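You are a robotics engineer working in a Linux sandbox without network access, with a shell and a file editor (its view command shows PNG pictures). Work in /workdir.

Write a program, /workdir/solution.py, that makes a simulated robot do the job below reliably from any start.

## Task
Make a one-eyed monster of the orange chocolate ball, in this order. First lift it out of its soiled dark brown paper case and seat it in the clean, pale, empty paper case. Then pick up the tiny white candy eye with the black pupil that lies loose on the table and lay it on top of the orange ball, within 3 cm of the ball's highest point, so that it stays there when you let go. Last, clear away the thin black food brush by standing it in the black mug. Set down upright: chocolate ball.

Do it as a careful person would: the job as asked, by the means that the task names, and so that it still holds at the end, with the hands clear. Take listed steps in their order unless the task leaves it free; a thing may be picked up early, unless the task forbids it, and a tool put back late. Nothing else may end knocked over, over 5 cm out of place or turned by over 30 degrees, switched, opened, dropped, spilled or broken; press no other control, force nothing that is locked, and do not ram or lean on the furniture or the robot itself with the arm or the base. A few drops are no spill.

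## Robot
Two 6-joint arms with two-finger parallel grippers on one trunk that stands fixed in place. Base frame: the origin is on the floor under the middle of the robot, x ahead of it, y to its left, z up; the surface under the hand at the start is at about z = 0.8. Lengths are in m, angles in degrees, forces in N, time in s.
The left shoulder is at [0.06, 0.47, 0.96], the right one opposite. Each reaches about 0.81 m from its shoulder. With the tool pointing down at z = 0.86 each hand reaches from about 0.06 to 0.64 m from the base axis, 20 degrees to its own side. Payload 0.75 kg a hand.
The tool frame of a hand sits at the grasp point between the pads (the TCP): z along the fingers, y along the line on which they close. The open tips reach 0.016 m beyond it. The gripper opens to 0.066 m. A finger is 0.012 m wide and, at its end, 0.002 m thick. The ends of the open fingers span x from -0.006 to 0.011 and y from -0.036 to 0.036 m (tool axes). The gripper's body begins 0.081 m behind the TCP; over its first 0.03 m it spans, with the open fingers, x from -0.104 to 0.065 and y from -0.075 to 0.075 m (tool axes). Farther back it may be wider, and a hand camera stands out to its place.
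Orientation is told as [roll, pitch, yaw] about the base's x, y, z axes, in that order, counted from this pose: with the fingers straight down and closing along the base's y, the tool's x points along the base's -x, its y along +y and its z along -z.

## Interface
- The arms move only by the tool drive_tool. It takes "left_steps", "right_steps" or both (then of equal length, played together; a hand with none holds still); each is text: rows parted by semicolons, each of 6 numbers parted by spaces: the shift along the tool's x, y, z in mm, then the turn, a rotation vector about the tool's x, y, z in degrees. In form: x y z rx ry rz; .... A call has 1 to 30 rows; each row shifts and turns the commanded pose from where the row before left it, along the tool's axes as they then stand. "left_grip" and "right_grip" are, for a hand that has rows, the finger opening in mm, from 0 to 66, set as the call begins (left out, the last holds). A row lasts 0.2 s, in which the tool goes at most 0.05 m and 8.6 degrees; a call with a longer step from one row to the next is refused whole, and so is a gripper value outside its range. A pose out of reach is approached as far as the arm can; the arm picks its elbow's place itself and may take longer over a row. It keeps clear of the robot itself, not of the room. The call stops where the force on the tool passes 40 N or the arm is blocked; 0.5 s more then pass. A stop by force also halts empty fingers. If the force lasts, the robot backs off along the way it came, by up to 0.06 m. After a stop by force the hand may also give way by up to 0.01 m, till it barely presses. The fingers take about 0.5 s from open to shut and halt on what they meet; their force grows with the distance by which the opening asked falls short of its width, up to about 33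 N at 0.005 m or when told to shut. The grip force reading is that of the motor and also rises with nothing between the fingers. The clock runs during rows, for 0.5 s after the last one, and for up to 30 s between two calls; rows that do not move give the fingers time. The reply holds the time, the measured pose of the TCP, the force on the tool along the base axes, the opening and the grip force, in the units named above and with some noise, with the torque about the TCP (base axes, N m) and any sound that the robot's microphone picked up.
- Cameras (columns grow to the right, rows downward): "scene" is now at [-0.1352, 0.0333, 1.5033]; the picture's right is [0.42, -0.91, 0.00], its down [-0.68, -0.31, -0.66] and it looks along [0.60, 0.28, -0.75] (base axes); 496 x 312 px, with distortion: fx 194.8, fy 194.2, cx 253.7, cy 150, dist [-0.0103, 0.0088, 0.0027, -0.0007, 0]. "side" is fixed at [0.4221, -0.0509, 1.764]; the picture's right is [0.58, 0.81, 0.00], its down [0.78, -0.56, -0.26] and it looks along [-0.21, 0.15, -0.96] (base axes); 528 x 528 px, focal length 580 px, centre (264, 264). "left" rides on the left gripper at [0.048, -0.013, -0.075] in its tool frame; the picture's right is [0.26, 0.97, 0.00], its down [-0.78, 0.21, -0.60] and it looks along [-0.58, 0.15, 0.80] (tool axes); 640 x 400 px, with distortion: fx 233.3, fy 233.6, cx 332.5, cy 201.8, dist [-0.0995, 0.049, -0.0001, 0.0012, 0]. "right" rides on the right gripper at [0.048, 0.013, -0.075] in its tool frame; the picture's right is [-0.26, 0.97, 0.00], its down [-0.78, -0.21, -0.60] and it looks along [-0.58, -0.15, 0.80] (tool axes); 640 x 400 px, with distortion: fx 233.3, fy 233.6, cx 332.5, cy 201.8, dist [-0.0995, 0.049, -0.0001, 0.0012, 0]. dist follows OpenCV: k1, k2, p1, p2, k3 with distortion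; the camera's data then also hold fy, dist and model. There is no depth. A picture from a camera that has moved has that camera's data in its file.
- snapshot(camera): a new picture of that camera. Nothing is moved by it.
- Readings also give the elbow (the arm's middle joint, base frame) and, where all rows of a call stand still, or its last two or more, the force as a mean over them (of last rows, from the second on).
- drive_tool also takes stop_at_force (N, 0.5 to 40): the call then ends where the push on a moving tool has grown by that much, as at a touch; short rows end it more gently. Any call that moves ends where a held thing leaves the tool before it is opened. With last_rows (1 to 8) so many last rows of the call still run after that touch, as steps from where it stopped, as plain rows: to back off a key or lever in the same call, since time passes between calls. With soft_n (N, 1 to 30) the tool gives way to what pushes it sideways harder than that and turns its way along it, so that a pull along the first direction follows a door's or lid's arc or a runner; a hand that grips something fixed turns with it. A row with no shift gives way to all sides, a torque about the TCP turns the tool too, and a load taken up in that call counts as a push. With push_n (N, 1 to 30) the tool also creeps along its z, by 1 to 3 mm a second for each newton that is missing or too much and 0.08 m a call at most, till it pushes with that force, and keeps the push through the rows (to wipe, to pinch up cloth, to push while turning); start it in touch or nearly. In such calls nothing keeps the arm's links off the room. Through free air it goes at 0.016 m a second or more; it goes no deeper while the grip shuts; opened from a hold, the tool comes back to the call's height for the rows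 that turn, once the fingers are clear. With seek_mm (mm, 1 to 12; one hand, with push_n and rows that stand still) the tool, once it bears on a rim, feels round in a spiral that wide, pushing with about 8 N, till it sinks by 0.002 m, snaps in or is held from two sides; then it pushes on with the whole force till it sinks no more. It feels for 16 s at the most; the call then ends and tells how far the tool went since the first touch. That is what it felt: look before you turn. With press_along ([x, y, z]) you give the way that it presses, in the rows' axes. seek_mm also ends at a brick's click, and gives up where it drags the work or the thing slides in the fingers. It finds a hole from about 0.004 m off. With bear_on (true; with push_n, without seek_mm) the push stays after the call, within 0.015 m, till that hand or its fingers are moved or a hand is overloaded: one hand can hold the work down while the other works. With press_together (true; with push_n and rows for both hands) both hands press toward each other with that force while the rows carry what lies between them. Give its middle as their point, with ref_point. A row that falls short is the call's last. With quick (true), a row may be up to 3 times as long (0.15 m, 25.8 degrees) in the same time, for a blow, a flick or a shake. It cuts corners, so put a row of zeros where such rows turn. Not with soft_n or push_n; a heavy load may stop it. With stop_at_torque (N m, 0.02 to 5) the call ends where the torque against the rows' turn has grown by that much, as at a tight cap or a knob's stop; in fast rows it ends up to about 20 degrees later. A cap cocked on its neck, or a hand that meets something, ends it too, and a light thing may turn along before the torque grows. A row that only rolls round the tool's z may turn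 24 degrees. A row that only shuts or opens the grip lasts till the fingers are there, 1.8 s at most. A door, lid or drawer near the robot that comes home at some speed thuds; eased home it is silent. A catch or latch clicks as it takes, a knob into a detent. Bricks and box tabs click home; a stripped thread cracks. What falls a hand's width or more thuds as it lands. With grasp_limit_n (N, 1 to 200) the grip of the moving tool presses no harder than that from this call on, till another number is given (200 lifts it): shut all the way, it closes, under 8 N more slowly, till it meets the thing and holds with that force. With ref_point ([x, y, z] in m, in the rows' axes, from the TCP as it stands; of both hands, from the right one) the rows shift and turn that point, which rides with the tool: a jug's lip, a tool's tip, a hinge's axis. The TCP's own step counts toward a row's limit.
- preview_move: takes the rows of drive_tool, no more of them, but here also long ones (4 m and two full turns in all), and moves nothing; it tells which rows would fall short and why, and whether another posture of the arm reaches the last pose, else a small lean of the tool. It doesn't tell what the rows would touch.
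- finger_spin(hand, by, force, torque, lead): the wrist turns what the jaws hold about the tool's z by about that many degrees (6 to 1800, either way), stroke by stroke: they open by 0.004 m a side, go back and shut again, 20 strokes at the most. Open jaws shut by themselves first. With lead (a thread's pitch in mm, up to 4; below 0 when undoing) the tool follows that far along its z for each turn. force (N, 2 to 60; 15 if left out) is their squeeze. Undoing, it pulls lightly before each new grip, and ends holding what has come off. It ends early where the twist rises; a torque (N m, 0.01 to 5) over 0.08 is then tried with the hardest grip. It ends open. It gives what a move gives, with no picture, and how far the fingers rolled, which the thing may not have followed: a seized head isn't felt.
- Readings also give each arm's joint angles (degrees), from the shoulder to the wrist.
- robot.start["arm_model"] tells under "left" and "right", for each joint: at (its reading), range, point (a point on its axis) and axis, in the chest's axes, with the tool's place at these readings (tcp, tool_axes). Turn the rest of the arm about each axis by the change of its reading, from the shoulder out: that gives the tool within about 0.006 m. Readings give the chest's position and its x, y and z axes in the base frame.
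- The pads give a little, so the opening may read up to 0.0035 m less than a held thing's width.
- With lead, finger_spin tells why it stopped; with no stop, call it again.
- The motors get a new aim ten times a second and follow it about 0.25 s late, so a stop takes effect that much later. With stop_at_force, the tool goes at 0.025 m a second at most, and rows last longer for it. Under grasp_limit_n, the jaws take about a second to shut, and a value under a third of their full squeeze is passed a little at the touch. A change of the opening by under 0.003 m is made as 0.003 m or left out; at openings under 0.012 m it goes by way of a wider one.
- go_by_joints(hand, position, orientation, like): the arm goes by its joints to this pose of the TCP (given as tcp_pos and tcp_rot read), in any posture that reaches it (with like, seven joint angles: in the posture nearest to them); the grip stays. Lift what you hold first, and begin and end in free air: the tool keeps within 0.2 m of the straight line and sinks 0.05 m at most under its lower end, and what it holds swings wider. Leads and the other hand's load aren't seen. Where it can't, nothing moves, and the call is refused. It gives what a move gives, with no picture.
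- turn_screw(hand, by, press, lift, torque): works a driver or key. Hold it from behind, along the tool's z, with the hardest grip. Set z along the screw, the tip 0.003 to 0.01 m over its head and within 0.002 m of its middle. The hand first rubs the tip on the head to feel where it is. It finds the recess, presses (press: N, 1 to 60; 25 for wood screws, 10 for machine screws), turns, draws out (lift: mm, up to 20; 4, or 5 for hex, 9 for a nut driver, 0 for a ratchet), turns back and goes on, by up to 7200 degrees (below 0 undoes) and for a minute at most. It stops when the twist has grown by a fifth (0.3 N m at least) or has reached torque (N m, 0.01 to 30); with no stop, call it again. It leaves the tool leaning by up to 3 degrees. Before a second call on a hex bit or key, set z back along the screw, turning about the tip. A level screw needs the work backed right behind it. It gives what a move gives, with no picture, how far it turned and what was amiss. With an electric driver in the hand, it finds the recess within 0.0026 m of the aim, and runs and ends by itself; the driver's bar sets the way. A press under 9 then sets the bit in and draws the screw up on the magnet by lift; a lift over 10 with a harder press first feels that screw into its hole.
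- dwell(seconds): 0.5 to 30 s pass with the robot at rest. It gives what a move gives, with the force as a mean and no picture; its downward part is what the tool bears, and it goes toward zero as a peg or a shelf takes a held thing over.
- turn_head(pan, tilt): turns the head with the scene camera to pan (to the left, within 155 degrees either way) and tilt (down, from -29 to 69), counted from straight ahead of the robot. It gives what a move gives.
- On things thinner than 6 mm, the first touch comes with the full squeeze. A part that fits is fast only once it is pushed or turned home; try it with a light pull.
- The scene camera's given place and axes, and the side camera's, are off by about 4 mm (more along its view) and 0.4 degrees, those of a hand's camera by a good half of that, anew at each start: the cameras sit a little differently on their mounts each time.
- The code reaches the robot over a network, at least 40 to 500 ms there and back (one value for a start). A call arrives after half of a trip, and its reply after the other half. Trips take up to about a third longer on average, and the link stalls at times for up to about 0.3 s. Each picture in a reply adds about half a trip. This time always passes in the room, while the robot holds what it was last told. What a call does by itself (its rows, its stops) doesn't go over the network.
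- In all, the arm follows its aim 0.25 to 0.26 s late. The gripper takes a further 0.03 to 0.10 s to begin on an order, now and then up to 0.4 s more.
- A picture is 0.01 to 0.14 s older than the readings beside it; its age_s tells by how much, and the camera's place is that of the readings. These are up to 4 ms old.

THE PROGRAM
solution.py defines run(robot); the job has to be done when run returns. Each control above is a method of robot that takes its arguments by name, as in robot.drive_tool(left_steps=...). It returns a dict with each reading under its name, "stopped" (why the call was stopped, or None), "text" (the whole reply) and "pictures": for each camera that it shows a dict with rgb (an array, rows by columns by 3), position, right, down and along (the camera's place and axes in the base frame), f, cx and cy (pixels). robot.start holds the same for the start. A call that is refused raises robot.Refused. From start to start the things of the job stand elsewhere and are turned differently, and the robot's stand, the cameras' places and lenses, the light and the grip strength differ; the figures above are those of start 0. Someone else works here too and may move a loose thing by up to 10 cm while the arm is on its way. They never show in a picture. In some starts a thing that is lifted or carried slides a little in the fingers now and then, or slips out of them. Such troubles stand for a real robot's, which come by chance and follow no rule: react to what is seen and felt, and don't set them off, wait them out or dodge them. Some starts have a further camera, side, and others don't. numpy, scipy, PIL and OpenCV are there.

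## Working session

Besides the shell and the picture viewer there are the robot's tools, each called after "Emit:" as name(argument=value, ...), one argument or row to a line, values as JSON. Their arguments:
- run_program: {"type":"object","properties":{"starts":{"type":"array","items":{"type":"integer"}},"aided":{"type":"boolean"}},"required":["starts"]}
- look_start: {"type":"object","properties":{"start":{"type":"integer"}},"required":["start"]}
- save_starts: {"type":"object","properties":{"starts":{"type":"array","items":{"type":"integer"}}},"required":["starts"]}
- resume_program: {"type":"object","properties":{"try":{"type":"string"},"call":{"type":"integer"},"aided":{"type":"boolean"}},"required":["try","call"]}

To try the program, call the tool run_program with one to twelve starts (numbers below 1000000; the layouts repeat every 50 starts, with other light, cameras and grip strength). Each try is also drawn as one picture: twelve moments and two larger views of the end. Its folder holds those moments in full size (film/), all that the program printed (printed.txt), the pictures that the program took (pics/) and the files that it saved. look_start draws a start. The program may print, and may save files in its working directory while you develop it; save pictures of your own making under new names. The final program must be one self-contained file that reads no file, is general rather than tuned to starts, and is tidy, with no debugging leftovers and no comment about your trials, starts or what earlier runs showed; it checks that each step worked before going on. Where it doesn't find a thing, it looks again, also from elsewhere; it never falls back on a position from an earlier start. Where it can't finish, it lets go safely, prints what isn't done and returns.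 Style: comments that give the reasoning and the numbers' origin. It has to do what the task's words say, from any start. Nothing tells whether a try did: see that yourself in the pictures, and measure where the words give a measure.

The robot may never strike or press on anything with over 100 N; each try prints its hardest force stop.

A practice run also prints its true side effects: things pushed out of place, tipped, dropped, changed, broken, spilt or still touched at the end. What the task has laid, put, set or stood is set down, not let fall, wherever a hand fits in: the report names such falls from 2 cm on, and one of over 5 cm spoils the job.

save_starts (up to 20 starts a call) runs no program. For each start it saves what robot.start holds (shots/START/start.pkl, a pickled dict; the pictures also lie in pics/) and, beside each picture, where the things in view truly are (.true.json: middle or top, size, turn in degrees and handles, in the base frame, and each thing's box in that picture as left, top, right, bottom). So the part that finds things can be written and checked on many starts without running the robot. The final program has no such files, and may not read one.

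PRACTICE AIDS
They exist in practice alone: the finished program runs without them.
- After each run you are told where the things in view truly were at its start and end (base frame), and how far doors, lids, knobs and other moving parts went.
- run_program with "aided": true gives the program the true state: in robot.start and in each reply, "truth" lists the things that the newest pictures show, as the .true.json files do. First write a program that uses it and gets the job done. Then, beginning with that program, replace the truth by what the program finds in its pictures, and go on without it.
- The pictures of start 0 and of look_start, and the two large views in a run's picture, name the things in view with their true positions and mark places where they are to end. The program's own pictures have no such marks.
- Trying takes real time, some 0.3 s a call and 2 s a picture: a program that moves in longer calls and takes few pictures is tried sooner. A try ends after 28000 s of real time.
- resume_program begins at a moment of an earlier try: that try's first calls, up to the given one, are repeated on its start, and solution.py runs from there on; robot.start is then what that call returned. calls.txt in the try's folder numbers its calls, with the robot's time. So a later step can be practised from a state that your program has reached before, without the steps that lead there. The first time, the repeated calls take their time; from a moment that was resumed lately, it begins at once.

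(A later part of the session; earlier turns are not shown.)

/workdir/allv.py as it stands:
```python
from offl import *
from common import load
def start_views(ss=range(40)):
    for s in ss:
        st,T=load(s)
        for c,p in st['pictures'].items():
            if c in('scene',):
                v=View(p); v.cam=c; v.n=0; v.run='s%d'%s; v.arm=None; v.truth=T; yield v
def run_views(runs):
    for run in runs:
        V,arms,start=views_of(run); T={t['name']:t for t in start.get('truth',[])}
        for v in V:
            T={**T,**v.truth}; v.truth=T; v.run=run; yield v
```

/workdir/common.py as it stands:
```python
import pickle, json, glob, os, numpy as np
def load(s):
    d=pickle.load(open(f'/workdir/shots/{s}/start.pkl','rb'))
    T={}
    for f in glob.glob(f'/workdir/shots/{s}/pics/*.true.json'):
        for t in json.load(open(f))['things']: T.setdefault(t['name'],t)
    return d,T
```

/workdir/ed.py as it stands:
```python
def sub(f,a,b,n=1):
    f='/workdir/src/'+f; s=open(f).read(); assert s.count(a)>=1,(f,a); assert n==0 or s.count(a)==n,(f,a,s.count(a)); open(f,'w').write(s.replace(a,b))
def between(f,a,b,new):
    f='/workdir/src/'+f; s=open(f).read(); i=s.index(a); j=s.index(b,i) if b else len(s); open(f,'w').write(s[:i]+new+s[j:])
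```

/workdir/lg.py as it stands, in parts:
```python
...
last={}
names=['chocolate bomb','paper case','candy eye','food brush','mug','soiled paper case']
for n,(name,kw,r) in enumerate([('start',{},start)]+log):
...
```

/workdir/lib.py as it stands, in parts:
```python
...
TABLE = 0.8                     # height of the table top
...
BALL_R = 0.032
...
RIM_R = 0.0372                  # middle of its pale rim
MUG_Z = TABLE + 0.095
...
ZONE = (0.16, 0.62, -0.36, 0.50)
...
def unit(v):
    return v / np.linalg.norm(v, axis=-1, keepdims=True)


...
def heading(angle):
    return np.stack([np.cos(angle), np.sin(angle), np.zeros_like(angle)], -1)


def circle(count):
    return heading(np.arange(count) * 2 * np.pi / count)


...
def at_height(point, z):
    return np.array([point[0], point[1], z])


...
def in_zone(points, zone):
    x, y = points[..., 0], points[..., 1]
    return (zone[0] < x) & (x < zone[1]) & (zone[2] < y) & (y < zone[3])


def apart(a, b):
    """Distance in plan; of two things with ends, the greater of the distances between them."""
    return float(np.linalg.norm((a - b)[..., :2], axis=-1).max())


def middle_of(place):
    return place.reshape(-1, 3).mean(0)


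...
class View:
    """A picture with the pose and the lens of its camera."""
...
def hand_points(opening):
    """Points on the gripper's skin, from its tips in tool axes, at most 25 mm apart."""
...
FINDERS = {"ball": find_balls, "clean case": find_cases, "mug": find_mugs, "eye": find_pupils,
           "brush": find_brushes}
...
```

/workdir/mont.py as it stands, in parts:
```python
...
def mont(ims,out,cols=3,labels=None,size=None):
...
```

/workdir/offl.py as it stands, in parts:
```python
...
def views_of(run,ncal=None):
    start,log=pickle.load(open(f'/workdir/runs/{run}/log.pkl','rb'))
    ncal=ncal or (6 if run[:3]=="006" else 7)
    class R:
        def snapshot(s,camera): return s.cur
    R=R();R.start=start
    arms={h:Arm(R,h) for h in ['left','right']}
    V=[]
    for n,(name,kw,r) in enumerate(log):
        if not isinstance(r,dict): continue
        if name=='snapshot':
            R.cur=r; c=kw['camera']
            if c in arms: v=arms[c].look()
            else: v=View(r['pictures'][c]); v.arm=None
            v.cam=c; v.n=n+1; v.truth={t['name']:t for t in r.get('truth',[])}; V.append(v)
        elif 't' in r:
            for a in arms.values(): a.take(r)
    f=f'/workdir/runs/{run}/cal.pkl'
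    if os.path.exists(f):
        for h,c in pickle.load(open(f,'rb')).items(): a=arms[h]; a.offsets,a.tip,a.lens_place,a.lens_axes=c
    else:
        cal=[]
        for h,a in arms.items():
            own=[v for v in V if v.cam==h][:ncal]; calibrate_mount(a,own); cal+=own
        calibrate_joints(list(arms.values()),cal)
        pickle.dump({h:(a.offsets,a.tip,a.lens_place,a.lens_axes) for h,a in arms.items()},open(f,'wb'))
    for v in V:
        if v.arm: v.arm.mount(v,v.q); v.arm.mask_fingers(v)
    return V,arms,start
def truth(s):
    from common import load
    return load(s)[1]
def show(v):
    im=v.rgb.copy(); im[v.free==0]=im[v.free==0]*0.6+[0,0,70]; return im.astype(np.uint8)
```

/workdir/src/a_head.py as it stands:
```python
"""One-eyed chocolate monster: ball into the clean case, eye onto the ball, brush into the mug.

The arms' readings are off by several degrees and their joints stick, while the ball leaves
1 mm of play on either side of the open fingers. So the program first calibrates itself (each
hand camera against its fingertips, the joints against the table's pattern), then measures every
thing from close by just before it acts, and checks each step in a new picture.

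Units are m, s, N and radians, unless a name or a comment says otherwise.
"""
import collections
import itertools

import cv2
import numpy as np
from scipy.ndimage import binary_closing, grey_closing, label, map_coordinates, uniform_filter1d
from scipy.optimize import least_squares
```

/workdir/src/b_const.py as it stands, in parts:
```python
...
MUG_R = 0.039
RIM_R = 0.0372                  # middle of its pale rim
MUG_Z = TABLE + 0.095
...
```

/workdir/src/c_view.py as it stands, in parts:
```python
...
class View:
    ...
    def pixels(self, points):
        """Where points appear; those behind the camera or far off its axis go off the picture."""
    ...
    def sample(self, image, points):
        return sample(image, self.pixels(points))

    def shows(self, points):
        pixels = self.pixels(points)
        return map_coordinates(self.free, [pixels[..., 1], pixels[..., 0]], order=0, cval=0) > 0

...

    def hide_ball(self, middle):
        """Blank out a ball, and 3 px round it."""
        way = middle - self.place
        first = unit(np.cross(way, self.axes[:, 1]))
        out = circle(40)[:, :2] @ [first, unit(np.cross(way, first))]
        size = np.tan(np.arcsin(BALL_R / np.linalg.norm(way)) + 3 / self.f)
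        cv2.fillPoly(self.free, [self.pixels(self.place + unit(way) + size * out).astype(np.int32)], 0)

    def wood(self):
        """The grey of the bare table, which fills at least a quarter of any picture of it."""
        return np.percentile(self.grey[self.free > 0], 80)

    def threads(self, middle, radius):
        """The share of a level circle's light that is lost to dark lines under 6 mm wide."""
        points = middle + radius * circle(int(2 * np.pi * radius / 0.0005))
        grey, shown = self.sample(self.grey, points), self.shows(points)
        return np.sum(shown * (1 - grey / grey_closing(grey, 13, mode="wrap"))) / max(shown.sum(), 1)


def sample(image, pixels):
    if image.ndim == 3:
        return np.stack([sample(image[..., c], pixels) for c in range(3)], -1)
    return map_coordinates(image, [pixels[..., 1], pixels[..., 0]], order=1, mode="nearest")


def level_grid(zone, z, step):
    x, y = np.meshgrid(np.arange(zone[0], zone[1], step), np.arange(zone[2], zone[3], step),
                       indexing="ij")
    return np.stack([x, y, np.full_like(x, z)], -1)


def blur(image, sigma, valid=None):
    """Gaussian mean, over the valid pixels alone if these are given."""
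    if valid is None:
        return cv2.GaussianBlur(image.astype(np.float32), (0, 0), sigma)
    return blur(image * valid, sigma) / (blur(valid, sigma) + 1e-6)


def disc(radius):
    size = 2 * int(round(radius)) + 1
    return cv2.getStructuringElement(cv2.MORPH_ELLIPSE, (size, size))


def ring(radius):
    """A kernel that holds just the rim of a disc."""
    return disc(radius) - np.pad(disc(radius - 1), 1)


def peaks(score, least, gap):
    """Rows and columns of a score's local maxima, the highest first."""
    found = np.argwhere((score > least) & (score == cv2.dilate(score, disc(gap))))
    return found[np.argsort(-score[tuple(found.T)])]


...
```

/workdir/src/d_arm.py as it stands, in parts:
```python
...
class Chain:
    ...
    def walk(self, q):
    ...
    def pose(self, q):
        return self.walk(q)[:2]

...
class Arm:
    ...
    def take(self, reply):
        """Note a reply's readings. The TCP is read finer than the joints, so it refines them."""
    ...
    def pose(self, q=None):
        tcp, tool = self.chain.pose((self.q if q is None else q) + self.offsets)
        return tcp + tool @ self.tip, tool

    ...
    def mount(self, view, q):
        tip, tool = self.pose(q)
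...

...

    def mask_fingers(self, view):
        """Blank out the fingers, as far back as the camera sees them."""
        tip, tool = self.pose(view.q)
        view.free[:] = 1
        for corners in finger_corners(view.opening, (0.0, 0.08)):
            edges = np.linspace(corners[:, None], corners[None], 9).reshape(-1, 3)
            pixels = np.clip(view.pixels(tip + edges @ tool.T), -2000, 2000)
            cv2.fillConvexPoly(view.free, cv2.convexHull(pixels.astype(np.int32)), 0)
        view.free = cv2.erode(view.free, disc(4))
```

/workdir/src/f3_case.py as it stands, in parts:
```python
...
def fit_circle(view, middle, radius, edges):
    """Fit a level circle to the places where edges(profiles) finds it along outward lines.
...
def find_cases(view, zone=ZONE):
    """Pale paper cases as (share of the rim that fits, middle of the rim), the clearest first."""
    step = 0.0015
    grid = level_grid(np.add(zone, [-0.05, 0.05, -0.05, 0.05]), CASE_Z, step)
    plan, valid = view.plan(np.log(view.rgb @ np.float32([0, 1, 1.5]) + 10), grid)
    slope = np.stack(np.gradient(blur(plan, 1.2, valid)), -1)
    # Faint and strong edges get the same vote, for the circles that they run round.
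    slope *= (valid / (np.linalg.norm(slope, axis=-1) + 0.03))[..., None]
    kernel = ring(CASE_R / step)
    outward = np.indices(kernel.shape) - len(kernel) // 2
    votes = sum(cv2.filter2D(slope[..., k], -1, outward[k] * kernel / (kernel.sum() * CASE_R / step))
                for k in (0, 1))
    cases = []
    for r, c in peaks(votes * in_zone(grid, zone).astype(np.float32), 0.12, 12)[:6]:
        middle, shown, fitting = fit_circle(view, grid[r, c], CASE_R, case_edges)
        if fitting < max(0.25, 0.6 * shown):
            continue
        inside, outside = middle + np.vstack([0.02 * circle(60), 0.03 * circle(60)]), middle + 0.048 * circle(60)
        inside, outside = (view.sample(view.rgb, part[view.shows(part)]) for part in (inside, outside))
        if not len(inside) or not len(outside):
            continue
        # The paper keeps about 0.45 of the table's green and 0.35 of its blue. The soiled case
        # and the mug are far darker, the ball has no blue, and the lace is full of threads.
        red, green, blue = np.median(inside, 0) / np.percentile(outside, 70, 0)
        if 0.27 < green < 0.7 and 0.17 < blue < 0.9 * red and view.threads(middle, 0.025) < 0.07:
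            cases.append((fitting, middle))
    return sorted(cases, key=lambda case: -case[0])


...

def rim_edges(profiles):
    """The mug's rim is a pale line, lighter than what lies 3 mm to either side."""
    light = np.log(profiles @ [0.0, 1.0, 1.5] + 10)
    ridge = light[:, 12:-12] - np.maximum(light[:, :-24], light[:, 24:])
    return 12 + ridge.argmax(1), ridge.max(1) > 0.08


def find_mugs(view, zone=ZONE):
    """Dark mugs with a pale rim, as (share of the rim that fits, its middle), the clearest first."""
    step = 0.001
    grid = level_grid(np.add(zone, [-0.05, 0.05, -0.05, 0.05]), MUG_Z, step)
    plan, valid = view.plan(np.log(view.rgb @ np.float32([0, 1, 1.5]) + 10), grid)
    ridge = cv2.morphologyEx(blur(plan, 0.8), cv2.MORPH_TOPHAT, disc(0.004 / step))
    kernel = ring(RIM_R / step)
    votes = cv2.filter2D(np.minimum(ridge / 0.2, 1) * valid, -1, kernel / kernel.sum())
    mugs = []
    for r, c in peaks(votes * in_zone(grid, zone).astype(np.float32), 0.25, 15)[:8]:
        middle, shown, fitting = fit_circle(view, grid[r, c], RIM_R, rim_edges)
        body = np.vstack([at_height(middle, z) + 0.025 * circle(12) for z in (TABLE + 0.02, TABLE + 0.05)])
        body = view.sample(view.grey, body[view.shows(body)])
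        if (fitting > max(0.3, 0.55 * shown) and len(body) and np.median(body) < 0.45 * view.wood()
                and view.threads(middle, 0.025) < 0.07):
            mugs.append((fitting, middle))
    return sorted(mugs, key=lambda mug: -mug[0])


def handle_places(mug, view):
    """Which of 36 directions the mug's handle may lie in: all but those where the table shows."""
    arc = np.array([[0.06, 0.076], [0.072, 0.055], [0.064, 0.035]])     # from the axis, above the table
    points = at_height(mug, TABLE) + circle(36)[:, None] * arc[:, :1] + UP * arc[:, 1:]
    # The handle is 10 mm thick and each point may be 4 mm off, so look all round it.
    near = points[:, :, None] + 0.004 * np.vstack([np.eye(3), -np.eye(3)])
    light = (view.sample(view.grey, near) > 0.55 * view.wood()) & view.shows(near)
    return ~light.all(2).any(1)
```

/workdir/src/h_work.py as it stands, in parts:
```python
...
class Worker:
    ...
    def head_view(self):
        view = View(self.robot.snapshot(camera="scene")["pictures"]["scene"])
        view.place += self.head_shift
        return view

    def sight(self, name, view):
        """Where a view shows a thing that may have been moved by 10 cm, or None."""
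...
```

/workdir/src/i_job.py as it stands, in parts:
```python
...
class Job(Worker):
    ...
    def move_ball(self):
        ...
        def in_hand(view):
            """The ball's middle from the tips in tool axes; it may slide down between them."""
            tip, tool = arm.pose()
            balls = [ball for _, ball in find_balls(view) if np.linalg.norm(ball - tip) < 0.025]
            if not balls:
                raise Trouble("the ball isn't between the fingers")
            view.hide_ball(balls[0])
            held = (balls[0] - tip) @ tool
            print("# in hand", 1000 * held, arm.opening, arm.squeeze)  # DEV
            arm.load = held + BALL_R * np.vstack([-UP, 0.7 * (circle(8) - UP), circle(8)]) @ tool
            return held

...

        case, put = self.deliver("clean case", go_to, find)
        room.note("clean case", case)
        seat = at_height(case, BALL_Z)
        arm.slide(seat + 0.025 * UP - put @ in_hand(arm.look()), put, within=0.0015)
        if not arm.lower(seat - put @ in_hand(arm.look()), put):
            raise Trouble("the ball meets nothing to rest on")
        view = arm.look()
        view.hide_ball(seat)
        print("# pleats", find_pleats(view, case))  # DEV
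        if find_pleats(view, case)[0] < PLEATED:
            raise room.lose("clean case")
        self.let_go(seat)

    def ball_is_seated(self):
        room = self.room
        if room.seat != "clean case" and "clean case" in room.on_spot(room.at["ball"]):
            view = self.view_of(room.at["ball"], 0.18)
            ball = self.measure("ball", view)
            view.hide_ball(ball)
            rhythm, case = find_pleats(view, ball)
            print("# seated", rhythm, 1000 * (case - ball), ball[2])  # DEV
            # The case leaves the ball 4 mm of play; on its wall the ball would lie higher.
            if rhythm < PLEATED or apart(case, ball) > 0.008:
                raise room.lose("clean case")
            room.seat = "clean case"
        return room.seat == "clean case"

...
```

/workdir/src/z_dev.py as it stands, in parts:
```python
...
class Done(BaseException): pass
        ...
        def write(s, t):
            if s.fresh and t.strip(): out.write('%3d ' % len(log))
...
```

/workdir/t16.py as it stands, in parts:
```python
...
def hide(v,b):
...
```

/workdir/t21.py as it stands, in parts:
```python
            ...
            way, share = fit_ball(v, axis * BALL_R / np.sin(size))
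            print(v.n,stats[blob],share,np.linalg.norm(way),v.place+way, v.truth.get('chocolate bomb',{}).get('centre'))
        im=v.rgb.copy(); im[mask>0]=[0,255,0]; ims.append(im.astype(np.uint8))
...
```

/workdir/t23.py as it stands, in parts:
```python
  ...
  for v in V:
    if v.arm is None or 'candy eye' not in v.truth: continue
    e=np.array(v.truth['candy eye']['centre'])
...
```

View /workdir/pics/a.png

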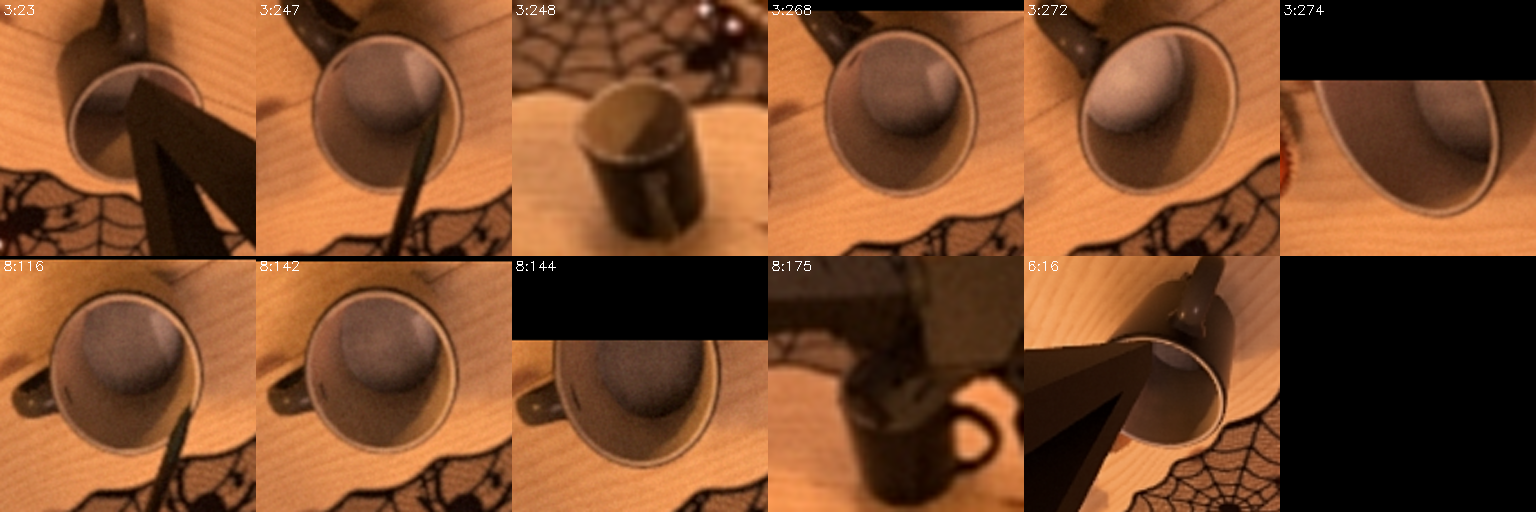

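```bash
cd /workdir; cat > e1.py <<'E'
from ed import *
between('f3_case.py','def rim_edges','def handle_places','''def rim_edges(profiles):
    """The mug's rim is a pale line: 3 mm inside it is shade, up to 3 mm outside the black glaze."""
    light = np.log(profiles @ [0.0, 1.0, 1.5] + 10)
    ridge = light[:, 12:-12] - np.maximum(light[:, :-24], minimum_filter1d(light, 9)[:, 20:-4])
    return 12 + ridge.argmax(1), ridge.max(1) > 0.08


def find_mugs(view, zone=ZONE):
    """Dark mugs with a pale rim, as (clearness, middle of the rim), the clearest first."""
    step = 0.001
    grid = level_grid(np.add(zone, [-0.05, 0.05, -0.05, 0.05]), MUG_Z, step)
    plan, valid = view.plan(np.log(view.rgb @ np.float32([0, 1, 1.5]) + 10), grid)
    ridge = cv2.morphologyEx(blur(plan, 0.8), cv2.MORPH_TOPHAT, disc(0.004 / step))
    kernel = ring(RIM_R / step)
    votes = cv2.filter2D(np.minimum(ridge / 0.2, 1) * valid, -1, kernel / kernel.sum())
    mugs = []
    for r, c in peaks(votes * in_zone(grid, zone).astype(np.float32), 0.25, 15)[:12]:
        middle, shown, fitting = fit_circle(view, grid[r, c], RIM_R, rim_edges)
        body = np.vstack([at_height(middle, z) + 0.025 * circle(12) for z in (TABLE + 0.02, TABLE + 0.05)])
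        body = view.sample(view.grey, body[view.shows(body)])
        if fitting > 0.3 and len(body):
            # From above all of the rim fits and the inside has half the table's light; from afar
            # half of it fits, and the wall has a quarter. On the lace both come to about 0.45.
            clearness = fitting / shown - np.median(body) / view.wood() - 3 * view.threads(middle, 0.025)
            if clearness > -9:  # DEV
                mugs.append((clearness, middle))
    return sorted(mugs, key=lambda mug: -mug[0])


''')
sub('a_head.py','from scipy.ndimage import binary_closing, grey_closing, label, map_coordinates, uniform_filter1d','from scipy.ndimage import (binary_closing, grey_closing, label, map_coordinates, minimum_filter1d,\n                           uniform_filter1d)')
between('c_view.py','    def hide_ball','    def wood','''    def hide(self, middle, radius):
        """Blank out a ball, and 3 px round it."""
        way = middle - self.place
        first = unit(np.cross(way, self.axes[:, 1]))
        out = circle(40)[:, :2] @ [first, unit(np.cross(way, first))]
        size = np.tan(np.arcsin(radius / np.linalg.norm(way)) + 3 / self.f)
        cv2.fillPoly(self.free, [self.pixels(self.place + unit(way) + size * out).astype(np.int32)], 0)

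''')
sub('i_job.py','view.hide_ball(balls[0])','view.hide(balls[0], BALL_R)')
sub('i_job.py','view.hide_ball(seat)','view.hide(seat, BALL_R)')
sub('i_job.py','view.hide_ball(ball)','view.hide(ball, BALL_R)')
sub('d_arm.py','''    def mask_fingers(self, view):''','''    def mask_links(self, view):
        """Blank out the arm in the head's picture: links 80 mm thick, and the gripper."""
        _, _, joints, _ = self.chain.walk(self.q + self.offsets)
        tip, tool = self.pose()
        for point in np.linspace(joints[[1, 2, 4]], [joints[2], joints[4], tip - 0.06 * tool[:, 2]], 12).reshape(-1, 3):
            view.hide(point, 0.04)
        for point in hand_points(self.opening):
            view.hide(tip + tool @ point * [0.8, 0.8, 1], 0.005)

    def mask_fingers(self, view):''')
E
python e1.py; cat > t27.py <<'E'
from allv import *
import offl
ims=[]
V,arms,start=views_of('012_start3')
st,log=pickle.load(open('runs/012_start3/log.pkl','rb'))
for n in (110,248,253,71):
    v=[v for v in V if v.n==n][0]
    r=[e[2] for e in log[:n] if 't' in e[2]][-1]
    for a in arms.values(): a.take(r); a.mask_links(v)
    ims.append(show(v))
mont(ims,'pics/a.png',2,size=(744,468))
E
sed -i 's/view.hide(tip + tool @ point \* \[0.8, 0.8, 1\], 0.005)/view.hide(tip + tool @ (point * [0.8, 0.8, 1]), 0.005)/' src/d_arm.py; python t27.py
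```

```text
(no output)
```

View /workdir/pics/a.png

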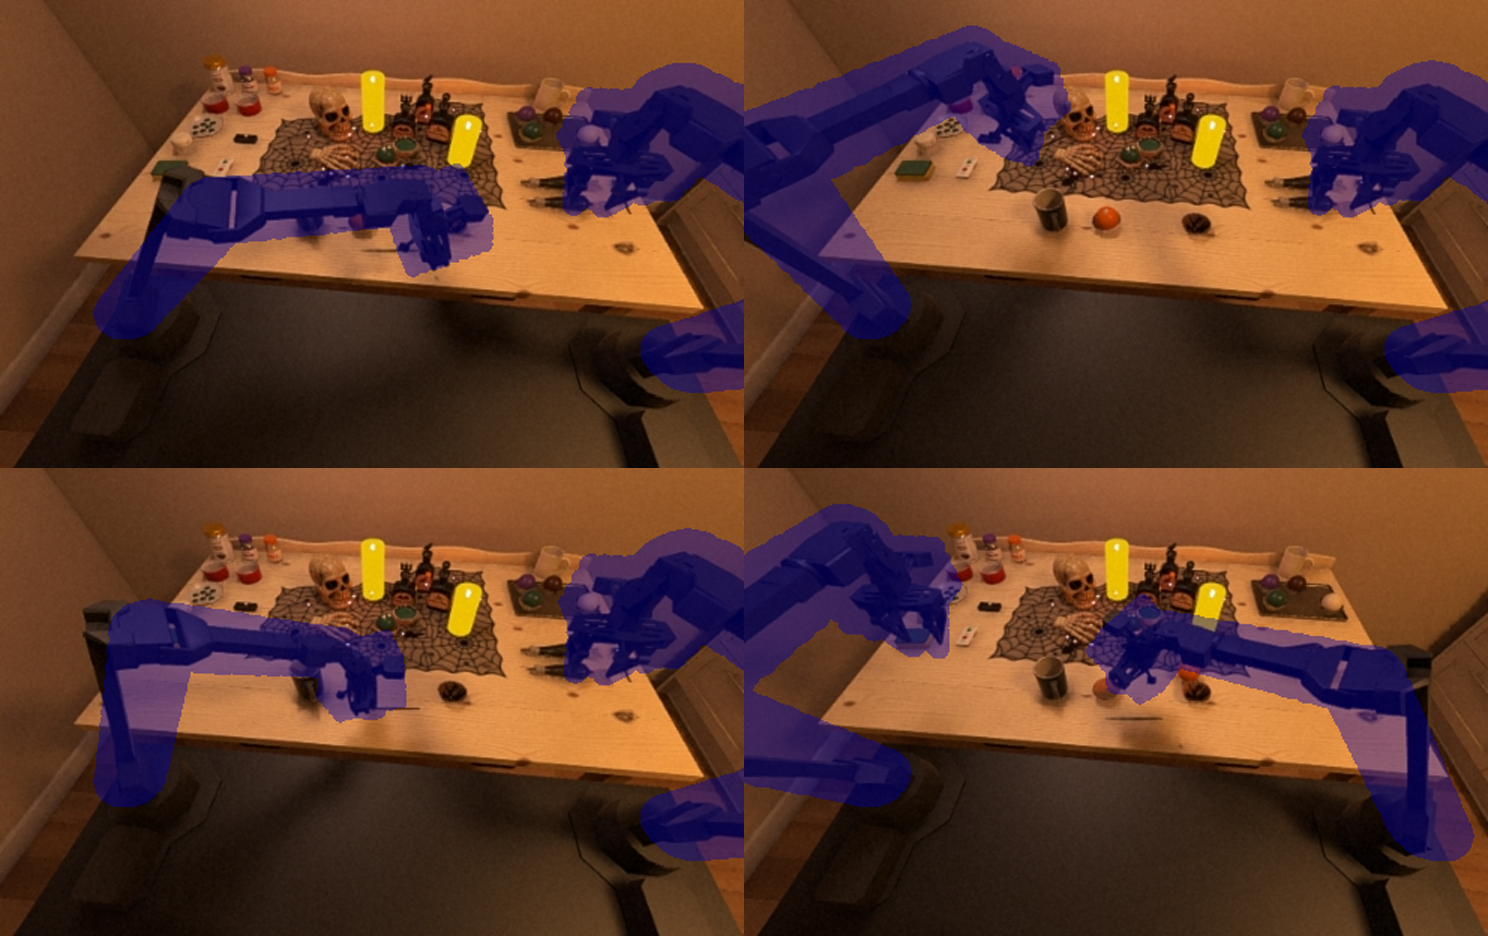

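```bash
cd /workdir; cat > e1.py <<'E'
from ed import *
between('d_arm.py','    def mask_links','    def mask_fingers','''    def mask_links(self, view):
        """Blank out the arm in the head's picture: its links are 60 mm thick, its hand 110 mm."""
        _, shoulder, elbow, _, wrist, _ = self.chain.walk(self.q + self.offsets)[2]
        tip, tool = self.pose()
        for first, last, radius in ((shoulder, elbow, 0.03), (elbow, wrist, 0.03),
                                    (wrist, tip - 0.05 * tool[:, 2], 0.055)):
            for point in np.linspace(first, last, 14):
                view.hide(point, radius)

''')
sub('h_work.py','''        view.place += self.head_shift
''','''        view.place += self.head_shift
        for arm in self.arms:
            arm.mask_links(view)
''')
E
python e1.py
python - <<'E'
s=open('/workdir/offl.py').read()
s=s.replace("else: v=View(r['pictures'][c]); v.arm=None","else: v=View(r['pictures'][c]); v.arm=None; v.qs={h:a.q.copy() for h,a in arms.items()}")
s=s.replace("        if v.arm: v.arm.mount(v,v.q); v.arm.mask_fingers(v)","        if v.arm: v.arm.mount(v,v.q); v.arm.mask_fingers(v)\n        else:\n            for h,a in arms.items(): a.q=v.qs[h]; a.mask_links(v)")
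open('/workdir/offl.py','w').write(s)
E
cat >> allv.py <<'E'
RUNS=['006_start1','006_start26','008_start3','008_start8','010_start1','012_start1','012_start3','012_start8']
def mug_axis(t): return at_height(np.array(t['centre'])-0.019*heading(np.radians(t['yaw'])),MUG_Z)
E
cat > t24.py <<'E'
from allv import *
rows=[]
for v in itertools.chain(run_views(RUNS),start_views()):
    if 'mug' not in v.truth: continue
    if v.run=='012_start3' and v.n>300: continue
    m=mug_axis(v.truth['mug']); got=-9
    for s,p in find_mugs(v):
        ok=apart(p,m)<0.02
        if ok: got=max(got,s)
        else: rows.append((s,v.run,v.n,v.cam,p-m))
    sh=v.shows(m+RIM_R*circle(36)).mean()
    if sh>0.5: rows.append((got,v.run,v.n,v.cam,None,sh,np.linalg.norm(m-v.place)))
T=sorted([r for r in rows if r[4] is None],key=lambda r:r[0]); F=sorted([r for r in rows if r[4] is not None],key=lambda r:-r[0])
for cam in ('scene','hand'):
    t=[r for r in T if (r[3]=='scene')==(cam=='scene')]; print(cam,len(t),np.percentile([r[0] for r in t],[5,10,25,50,90]))
    print([(round(r[0],2),r[1][-8:],r[2],round(r[5],1),round(r[6],2)) for r in t[:14]].__repr__().replace('np.float64',''))
for r in F[:12]: print(round(r[0],2),r[1:])
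E
python t24.py
```

```text
scene 88 [-5.85  0.15  0.29  0.42  0.5 ]
[(-9, 's0', 0, (1.0), (0.81)), (-9, 's9', 0, (1.0), (0.8)), (-9, 's15', 0, (1.0), (0.89)), (-9, 's21', 0, (1.0), (0.82)), (-9, 's30', 0, (1.0), (0.78)), ((0.01), 's20', 0, (1.0), (0.81)), ((0.13), 's2', 0, (1.0), (0.88)), ((0.14), 's3', 0, (1.0), (0.84)), ((0.15), 's27', 0, (1.0), (0.89)), ((0.16), 's34', 0, (1.0), (0.85)), ((0.17), 's29', 0, (1.0), (0.85)), ((0.19), 's17', 0, (1.0), (0.82)), ((0.2), 's6', 0, (1.0), (0.9)), ((0.21), 's1', 0, (1.0), (0.86))]
hand 57 [-9.   -9.    0.11  0.39  0.69]
[(-9, '6_start1', 14, (0.6), (0.21)), (-9, '_start26', 16, (0.6), (0.2)), (-9, '2_start1', 29, (0.5), (0.21)), (-9, '2_start3', 23, (0.6), (0.24)), (-9, '2_start3', 70, (0.5), (0.27)), (-9, '2_start3', 121, (1.0), (0.47)), (-9, '2_start3', 139, (1.0), (0.47)), (-9, '2_start3', 157, (1.0), (0.48)), (-9, '2_start3', 174, (1.0), (0.47)), (-9, '2_start3', 190, (1.0), (0.47)), (-9, '2_start3', 272, (1.0), (0.25)), (-9, '2_start8', 144, (0.6), (0.24)), ((0.03), '2_start3', 247, (1.0), (0.25)), ((0.1), '2_start3', 289, (1.0), (0.25))]
0.4 ('s15', 0, 'scene', array([0.01, 0.02, 0.  ]))
0.15 ('s19', 0, 'scene', array([ 0.21, -0.58,  0.  ]))
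0.07 ('012_start8', 6, 'right', array([ 0.21, -0.24,  0.  ]))
0.04 ('008_start8', 26, 'left', array([ 0.14, -0.01,  0.  ]))
0.03 ('s21', 0, 'scene', array([ 0.24, -0.2 ,  0.  ]))
0.03 ('s5', 0, 'scene', array([0.09, 0.01, 0.  ]))
0.02 ('012_start8', 16, 'right', array([ 0.16, -0.21,  0.  ]))
0.01 ('012_start3', 31, 'left', array([0.16, 0.02, 0.  ]))
0.0 ('008_start3', 24, 'left', array([ 0.15, -0.04,  0.  ]))
-0.0 ('008_start8', 26, 'left', array([0.12, 0.01, 0.  ]))
-0.01 ('008_start8', 32, 'left', array([0.16, 0.04, 0.  ]))
-0.02 ('008_start8', 17, 'right', array([ 0.18, -0.27,  0.  ]))
```

```bash
cd /workdir; cat > t26.py <<'E'
from allv import *
ims=[];lab=[]
want={'012_start3':(247,272,121,248),'012_start8':(144,),'006_start26':(16,)}
for run,ns in want.items():
  for v in run_views([run]):
    if v.n in ns:
        m=mug_axis(v.truth['mug'])
        step=0.001
        grid = level_grid(np.repeat(m[:2],2)+[-0.064, 0.064, -0.064, 0.064], MUG_Z, step)
        plan, valid = v.plan(np.log(v.rgb @ np.float32([0, 1, 1.5]) + 10), grid)
        ridge = cv2.morphologyEx(blur(plan, 0.8), cv2.MORPH_TOPHAT, disc(0.004 / step))
        kernel = ring(RIM_R / step)
        votes = cv2.filter2D(np.minimum(ridge / 0.2, 1) * valid, -1, kernel / kernel.sum())
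        r,c=np.unravel_index(votes[44:84,44:84].argmax(),(40,40)); g=grid[r+44,c+44]
        mid,sh,fit=fit_circle(v,g,RIM_R,rim_edges)
        print(v.n,votes[44:84,44:84].max(),1000*(g-m),1000*(mid-m),sh,fit)
        radii = RIM_R + np.arange(-0.009, 0.0091, 0.00025)
        P=v.sample(v.rgb,mid+circle(120)[:,None]*radii[:,None]); i,cl=rim_edges(P)
        P=np.clip(P*250/P.max(),0,255).astype(np.uint8); P[np.arange(120)[cl],i[cl]]=[0,255,0]
        ims+=[np.repeat(np.clip((plan-plan.min())/np.ptp(plan)*255,0,255).astype(np.uint8)[...,None],3,2),P]; lab+=[str(v.n)]*2
mont(ims,'pics/a.png',6,labels=lab,size=(256,256))
E
python t26.py
```

```text
121 0.18028851 [-1.  6.  0.] [-1.29  5.72  0.  ] 1.0 0.15
247 0.53823525 [-3.  2.  0.] [-2.88  1.88  0.  ] 1.0 0.6
248 0.55985737 [14.  8.  0.] [14.16  7.87  0.  ] 1.0 0.575
272 0.42431155 [-2.  3.  0.] [-2.81  2.8   0.  ] 1.0 0.5583333333333333
144 0.47889423 [-2. -2.  0.] [-2.46 -1.74  0.  ] 0.6 0.6
16 0.4180165 [ 8. -7.  0.] [ 6.89 -6.58  0.  ] 0.5583333333333333 0.3416666666666667
```

View /workdir/pics/a.png

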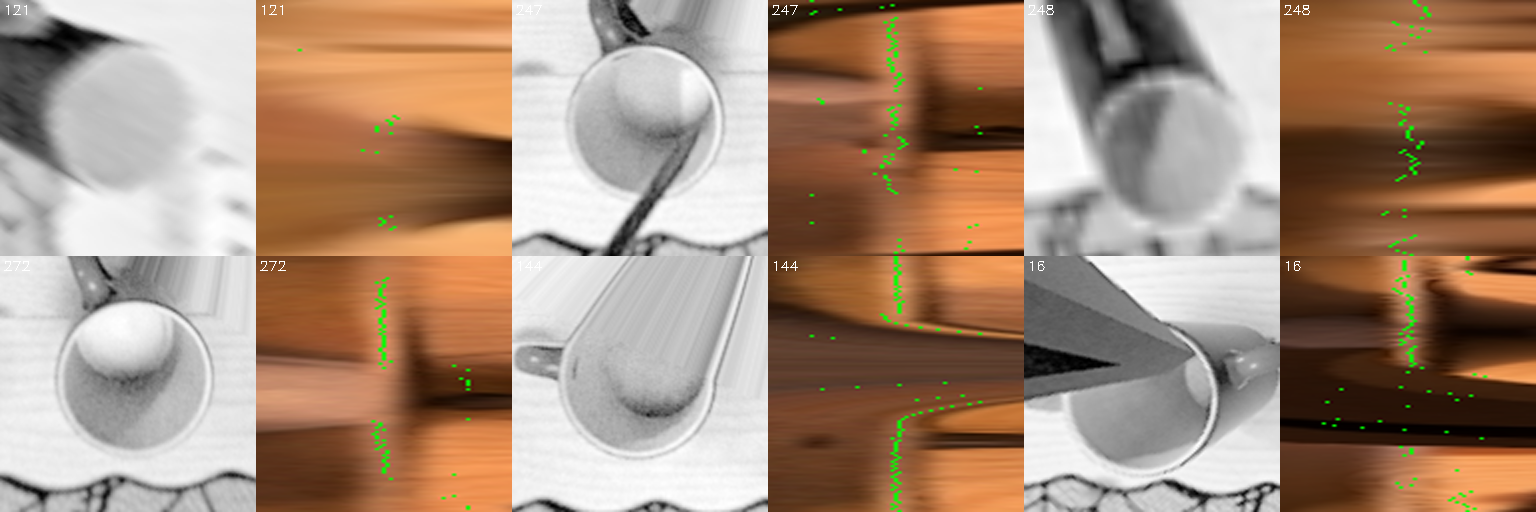

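```bash
cd /workdir; cat > e1.py <<'E'
from ed import *
between('f3_case.py','def rim_edges','def handle_places','''def find_mugs(view, zone=ZONE):
    """Dark mugs as (how much of the rim shows as an edge, its middle), the clearest first.

    The rim is lighter than some of what lies beside it and darker than the rest, so only the
    direction of the edges counts; squaring the slope as a complex number drops its sign.
    """
    step = 0.001
    grid = level_grid(np.add(zone, [-0.05, 0.05, -0.05, 0.05]), MUG_Z, step)
    plan, valid = view.plan(np.log(view.rgb @ np.float32([0, 1, 1.5]) + 10), grid)
    slope = np.tensordot([1, 1j], np.gradient(blur(plan, 0.8, valid)), 1)
    strength = blur(np.abs(slope) ** 2, 1.5, valid) + 0.015 ** 2   # the wood's grain stays below this
    kernel = ring(RIM_R / step).astype(np.float32)
    outward = np.exp(2j * np.angle(np.tensordot([1, 1j], np.indices(kernel.shape) - len(kernel) // 2, 1)))
    votes = sum(cv2.filter2D(blur(part(slope ** 2), 1.5, valid) * valid / strength, -1, part(outward) * kernel)
                for part in (np.real, np.imag))
    votes /= np.maximum(cv2.filter2D(np.float32(valid), -1, kernel), 0.6 * kernel.sum())
    mugs = []
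    for r, c in peaks(blur(votes, 1) * in_zone(grid, zone), 0.25, 15):
        middle = grid[r, c]
        body = np.vstack([at_height(middle, z) + 0.025 * circle(12) for z in (TABLE + 0.02, TABLE + 0.05)])
        body = view.sample(view.rgb[..., 0], body[view.shows(body)])
        if len(body):
            mugs.append((votes[r, c], middle, np.median(body) / np.percentile(view.rgb[view.free>0,0],80), view.threads(middle, 0.025)))
    return mugs


''')
sub('b_const.py',"RIM_R = 0.0372                  # middle of its pale rim","RIM_R = 0.038                   # middle of its rim")
E
python e1.py; cat > t24.py <<'E'
from allv import *
rows=[]
for v in itertools.chain(run_views(RUNS),start_views()):
    if 'mug' not in v.truth: continue
    if v.run=='012_start3' and v.n>300: continue
    m=mug_axis(v.truth['mug']); got=(-9,0,0)
    for s,p,b,t in find_mugs(v):
        ok=apart(p,m)<0.025
        if ok: got=max(got,(s,b,t))
        else: rows.append((s,v.run,v.n,v.cam,p-m,b,t))
    sh=v.shows(m+RIM_R*circle(36)).mean()
    if sh>0.5: rows.append((got[0],v.run,v.n,v.cam,None,sh,np.linalg.norm(m-v.place),*got[1:]))
T=sorted([r for r in rows if r[4] is None],key=lambda r:r[0]); F=sorted([r for r in rows if r[4] is not None],key=lambda r:-r[0])
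for cam in ('scene','hand'):
    t=[r for r in T if (r[3]=='scene')==(cam=='scene')]; print(cam,len(t),np.percentile([r[0] for r in t],[5,10,25,50,90]),np.percentile([r[7] for r in t],[50,90,100]),np.percentile([r[8] for r in t],[50,90,100]))
    print([(round(float(r[0]),2),r[1][-8:],r[2],round(r[5],1),round(r[6],2)) for r in t[:8]].__repr__().replace('np.float64',''))
for r in [r for r in F if r[5]<0.7 and r[6]<0.05][:12]: print(round(r[0],2),r[1:5],np.array(r[5:]))
E
python t24.py
```

```text
scene 88 [0.55 0.58 0.72 0.74 0.81] [0.22 0.25 0.33] [0.   0.01 0.01]
[(-9.0, 's2', 0, (1.0), (0.88)), (0.45, 's1', 0, (1.0), (0.86)), (0.49, 's22', 0, (1.0), (0.86)), (0.51, 's26', 0, (1.0), (0.89)), (0.54, 's36', 0, (1.0), (0.88)), (0.56, 's11', 0, (1.0), (0.9)), (0.57, 's8', 0, (1.0), (0.83)), (0.57, 's27', 0, (1.0), (0.89))]
hand 58 [0.78 0.8  0.87 0.93 0.96] [0.33 0.47 0.51] [0.01 0.02 0.03]
[(0.64, '2_start3', 70, (0.5), (0.27)), (0.76, '2_start1', 29, (0.6), (0.21)), (0.76, '2_start3', 121, (1.0), (0.47)), (0.79, '2_start3', 139, (1.0), (0.47)), (0.79, '2_start3', 174, (1.0), (0.47)), (0.79, '2_start3', 190, (1.0), (0.47)), (0.8, '2_start3', 157, (1.0), (0.48)), (0.83, '2_start3', 289, (1.0), (0.25))]
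0.85 ('012_start8', 162, 'scene', array([-0.06, -0.2 ,  0.  ])) [0.67 0.  ]
0.85 ('012_start8', 117, 'scene', array([-0.06, -0.2 ,  0.  ])) [0.66 0.  ]
0.84 ('012_start8', 123, 'scene', array([-0.06, -0.2 ,  0.  ])) [0.66 0.  ]
0.84 ('012_start8', 184, 'scene', array([-0.06, -0.2 ,  0.  ])) [0.67 0.  ]
0.84 ('012_start8', 72, 'scene', array([-0.06, -0.2 ,  0.  ])) [0.69 0.  ]
0.84 ('012_start8', 120, 'scene', array([-0.06, -0.2 ,  0.  ])) [0.66 0.  ]
0.84 ('012_start8', 126, 'scene', array([-0.06, -0.2 ,  0.  ])) [0.67 0.  ]
0.74 ('012_start3', 274, 'left', array([-0.01, -0.09,  0.  ])) [0.69 0.02]
0.7 ('010_start1', 134, 'scene', array([-0.04, -0.13,  0.  ])) [0.69 0.  ]
0.7 ('010_start1', 175, 'scene', array([-0.04, -0.13,  0.  ])) [0.7 0. ]
0.7 ('010_start1', 58, 'scene', array([-0.04, -0.13,  0.  ])) [0.7 0. ]
0.69 ('010_start1', 154, 'scene', array([-0.04, -0.13,  0.  ])) [0.69 0.  ]
```

```bash
cd /workdir; sed -i 's/if r\[5\]<0.7 and/if r[5]<0.6 and/; s/\[:12\]: print/[:16]: print/' t24.py; python t24.py | tail -16
```

```text
0.62 ('006_start26', 21, 'right', array([-0.21, -0.3 ,  0.  ])) [0.18 0.02]
0.6 ('s8', 0, 'scene', array([ 0.19, -0.39,  0.  ])) [0.59 0.  ]
0.6 ('012_start8', 117, 'scene', array([ 0.18, -0.39,  0.  ])) [0.55 0.  ]
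0.59 ('012_start8', 120, 'scene', array([ 0.19, -0.39,  0.  ])) [0.56 0.  ]
0.59 ('012_start8', 162, 'scene', array([ 0.18, -0.39,  0.  ])) [0.55 0.  ]
0.59 ('012_start8', 123, 'scene', array([ 0.19, -0.39,  0.  ])) [0.54 0.  ]
0.59 ('012_start8', 167, 'scene', array([ 0.19, -0.39,  0.  ])) [0.6 0. ]
0.59 ('012_start8', 184, 'scene', array([ 0.19, -0.39,  0.  ])) [0.55 0.  ]
0.59 ('012_start3', 296, 'scene', array([ 0.21, -0.4 ,  0.  ])) [0.6 0. ]
0.58 ('012_start3', 125, 'scene', array([ 0.21, -0.4 ,  0.  ])) [0.55 0.  ]
0.58 ('s28', 0, 'scene', array([-0.07, -0.02,  0.  ])) [0.57 0.01]
0.58 ('012_start3', 290, 'scene', array([ 0.21, -0.4 ,  0.  ])) [0.59 0.  ]
0.58 ('012_start8', 149, 'scene', array([ 0.19, -0.39,  0.  ])) [0.59 0.  ]
0.58 ('012_start8', 103, 'scene', array([ 0.18, -0.39,  0.  ])) [0.58 0.  ]
0.58 ('012_start8', 34, 'scene', array([ 0.19, -0.39,  0.  ])) [0.55 0.  ]
0.57 ('012_start3', 251, 'scene', array([ 0.21, -0.4 ,  0.  ])) [0.59 0.  ]
```

```bash
cd /workdir; cat > e1.py <<'E'
from ed import *
between('f3_case.py','    mugs = []\n','def handle_places','''    mugs, red = [], view.rgb[..., 0] / view.wood(view.rgb[..., 0])
    for r, c in peaks(blur(votes, 1) * in_zone(grid, zone), 0.42, 15):
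        middle = grid[r, c]
        body = np.vstack([at_height(middle, z) + 0.025 * circle(12) for z in (TABLE + 0.02, TABLE + 0.05)])
        body = view.sample(red, body[view.shows(body)])
        # The inside keeps half of the table's red, the wall a quarter; the ball keeps 0.7.
        clearness = votes[r, c] - np.median(body) if len(body) else 0
        if clearness > 0.22 and np.median(body) < 0.6 and view.threads(middle, 0.025) < 0.05:
            mugs.append((clearness, middle))
    return sorted(mugs, key=lambda mug: -mug[0])


''')
sub('f3_case.py','''    """Dark mugs as (how much of the rim shows as an edge, its middle), the clearest first.''','''    """Dark mugs as (clearness, middle of the rim), the clearest first.''')
between('c_view.py','    def wood','    def threads','''    def wood(self, image=None):
        """The light of the bare table, which fills at least a quarter of any picture of it."""
        return np.percentile((self.grey if image is None else image)[self.free > 0], 80)

''')
sub('a_head.py','from scipy.ndimage import (binary_closing, grey_closing, label, map_coordinates, minimum_filter1d,\n                           uniform_filter1d)','from scipy.ndimage import binary_closing, grey_closing, label, map_coordinates, uniform_filter1d')
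E
python e1.py; cat > t24.py <<'E'
from allv import *
# t24.py name : true and false sightings over all logged views
import sys
name=sys.argv[1]; tn={'mug':'mug','ball':'chocolate bomb','clean case':'paper case','eye':'candy eye','brush':'food brush'}[name]
runs=sys.argv[2:] or RUNS
rows=[]; err=[]
for v in itertools.chain(run_views(runs),start_views() if len(sys.argv)<3 and name not in('eye','brush') else []):
    if tn not in v.truth: continue
    if v.run=='012_start3' and v.n>300: continue
    t=v.truth[tn]; m=mug_axis(t) if name=='mug' else np.array(t['centre']); got=-9
    if name=='clean case':
        if apart(m,np.array(v.truth['chocolate bomb']['centre']))<0.06: continue
    for s,p in FINDERS[name](v):
        p=middle_of(p)
        if apart(p,m)<0.028: got=max(got,s); err.append((v.cam,np.linalg.norm(m-v.place),*(p-m)))
        else: rows.append((s,v.run,v.n,v.cam,p,p-m))
    sh=v.shows(m+{'mug':0.038,'ball':0.03,'clean case':0.038,'eye':0.006,'brush':0.03}[name]*circle(36)).mean()
    if sh>0.7: rows.append((got,v.run,v.n,v.cam,None,sh,np.linalg.norm(m-v.place)))
T=sorted([r for r in rows if r[4] is None],key=lambda r:(r[0],r[6])); F=sorted([r for r in rows if r[4] is not None],key=lambda r:-r[0])
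for cam in ('scene','hand'):
    t=[r for r in T if (r[3]=='scene')==(cam=='scene')]
    if not t: continue
    print(cam,len(t),'missed',sum(r[0]==-9 for r in t),np.percentile([r[0] for r in t if r[0]>-9] or [0],[0,5,25,50,90]))
    print([(round(float(r[0]),2),r[1].replace('start',''),r[2],round(float(r[5]),1),round(float(r[6]),2)) for r in t[:12]])
print('false',len(F))
for r in F[:10]: print(round(r[0],2),r[1:])
E
python t24.py mug
```

```text
scene 88 missed 1 [0.23 0.34 0.5  0.53 0.59]
[(-9.0, 's2', 0, 1.0, 0.88), (0.23, 's22', 0, 1.0, 0.86), (0.23, 's1', 0, 1.0, 0.86), (0.32, 's36', 0, 1.0, 0.88), (0.32, 's27', 0, 1.0, 0.89), (0.34, 's26', 0, 1.0, 0.89), (0.34, 's8', 0, 1.0, 0.83), (0.35, 's11', 0, 1.0, 0.9), (0.36, 's13', 0, 1.0, 0.85), (0.37, 's31', 0, 1.0, 0.84), (0.38, 's7', 0, 1.0, 0.88), (0.4, 's4', 0, 1.0, 0.9)]
hand 42 missed 0 [0.33 0.36 0.46 0.58 0.67]
[(0.33, '012_3', 247, 1.0, 0.25), (0.34, '012_3', 289, 1.0, 0.25), (0.35, '012_3', 298, 1.0, 0.25), (0.36, '012_3', 295, 1.0, 0.25), (0.38, '012_3', 250, 1.0, 0.25), (0.4, '012_3', 292, 1.0, 0.25), (0.4, '012_8', 116, 1.0, 0.25), (0.42, '012_3', 268, 1.0, 0.25), (0.45, '012_8', 161, 1.0, 0.25), (0.45, '012_8', 125, 1.0, 0.25), (0.46, '012_8', 180, 1.0, 0.22), (0.46, '012_8', 119, 1.0, 0.25)]
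false 15
0.45 ('006_start26', 21, 'right', array([ 0.25, -0.04,  0.9 ]), array([-0.21, -0.3 ,  0.  ]))
0.35 ('s34', 0, 'scene', array([ 0.57, -0.32,  0.9 ]), array([ 0.15, -0.55,  0.  ]))
0.35 ('s18', 0, 'scene', array([ 0.6 , -0.33,  0.9 ]), array([ 0.16, -0.53,  0.  ]))
0.35 ('006_start26', 19, 'right', array([ 0.23, -0.18,  0.9 ]), array([-0.23, -0.44,  0.  ]))
0.3 ('012_start1', 19, 'left', array([0.22, 0.26, 0.9 ]), array([-0.23,  0.06,  0.  ]))
0.3 ('006_start1', 6, 'left', array([0.24, 0.27, 0.9 ]), array([-0.21,  0.07,  0.  ]))
0.29 ('006_start1', 6, 'left', array([0.22, 0.26, 0.9 ]), array([-0.23,  0.06,  0.  ]))
0.29 ('010_start1', 19, 'left', array([0.24, 0.27, 0.9 ]), array([-0.21,  0.07,  0.  ]))
0.28 ('012_start3', 4, 'right', array([ 0.21, -0.18,  0.9 ]), array([-0.18, -0.43,  0.  ]))
0.28 ('006_start1', 19, 'right', array([ 0.25, -0.19,  0.9 ]), array([-0.2 , -0.39,  0.  ]))
```

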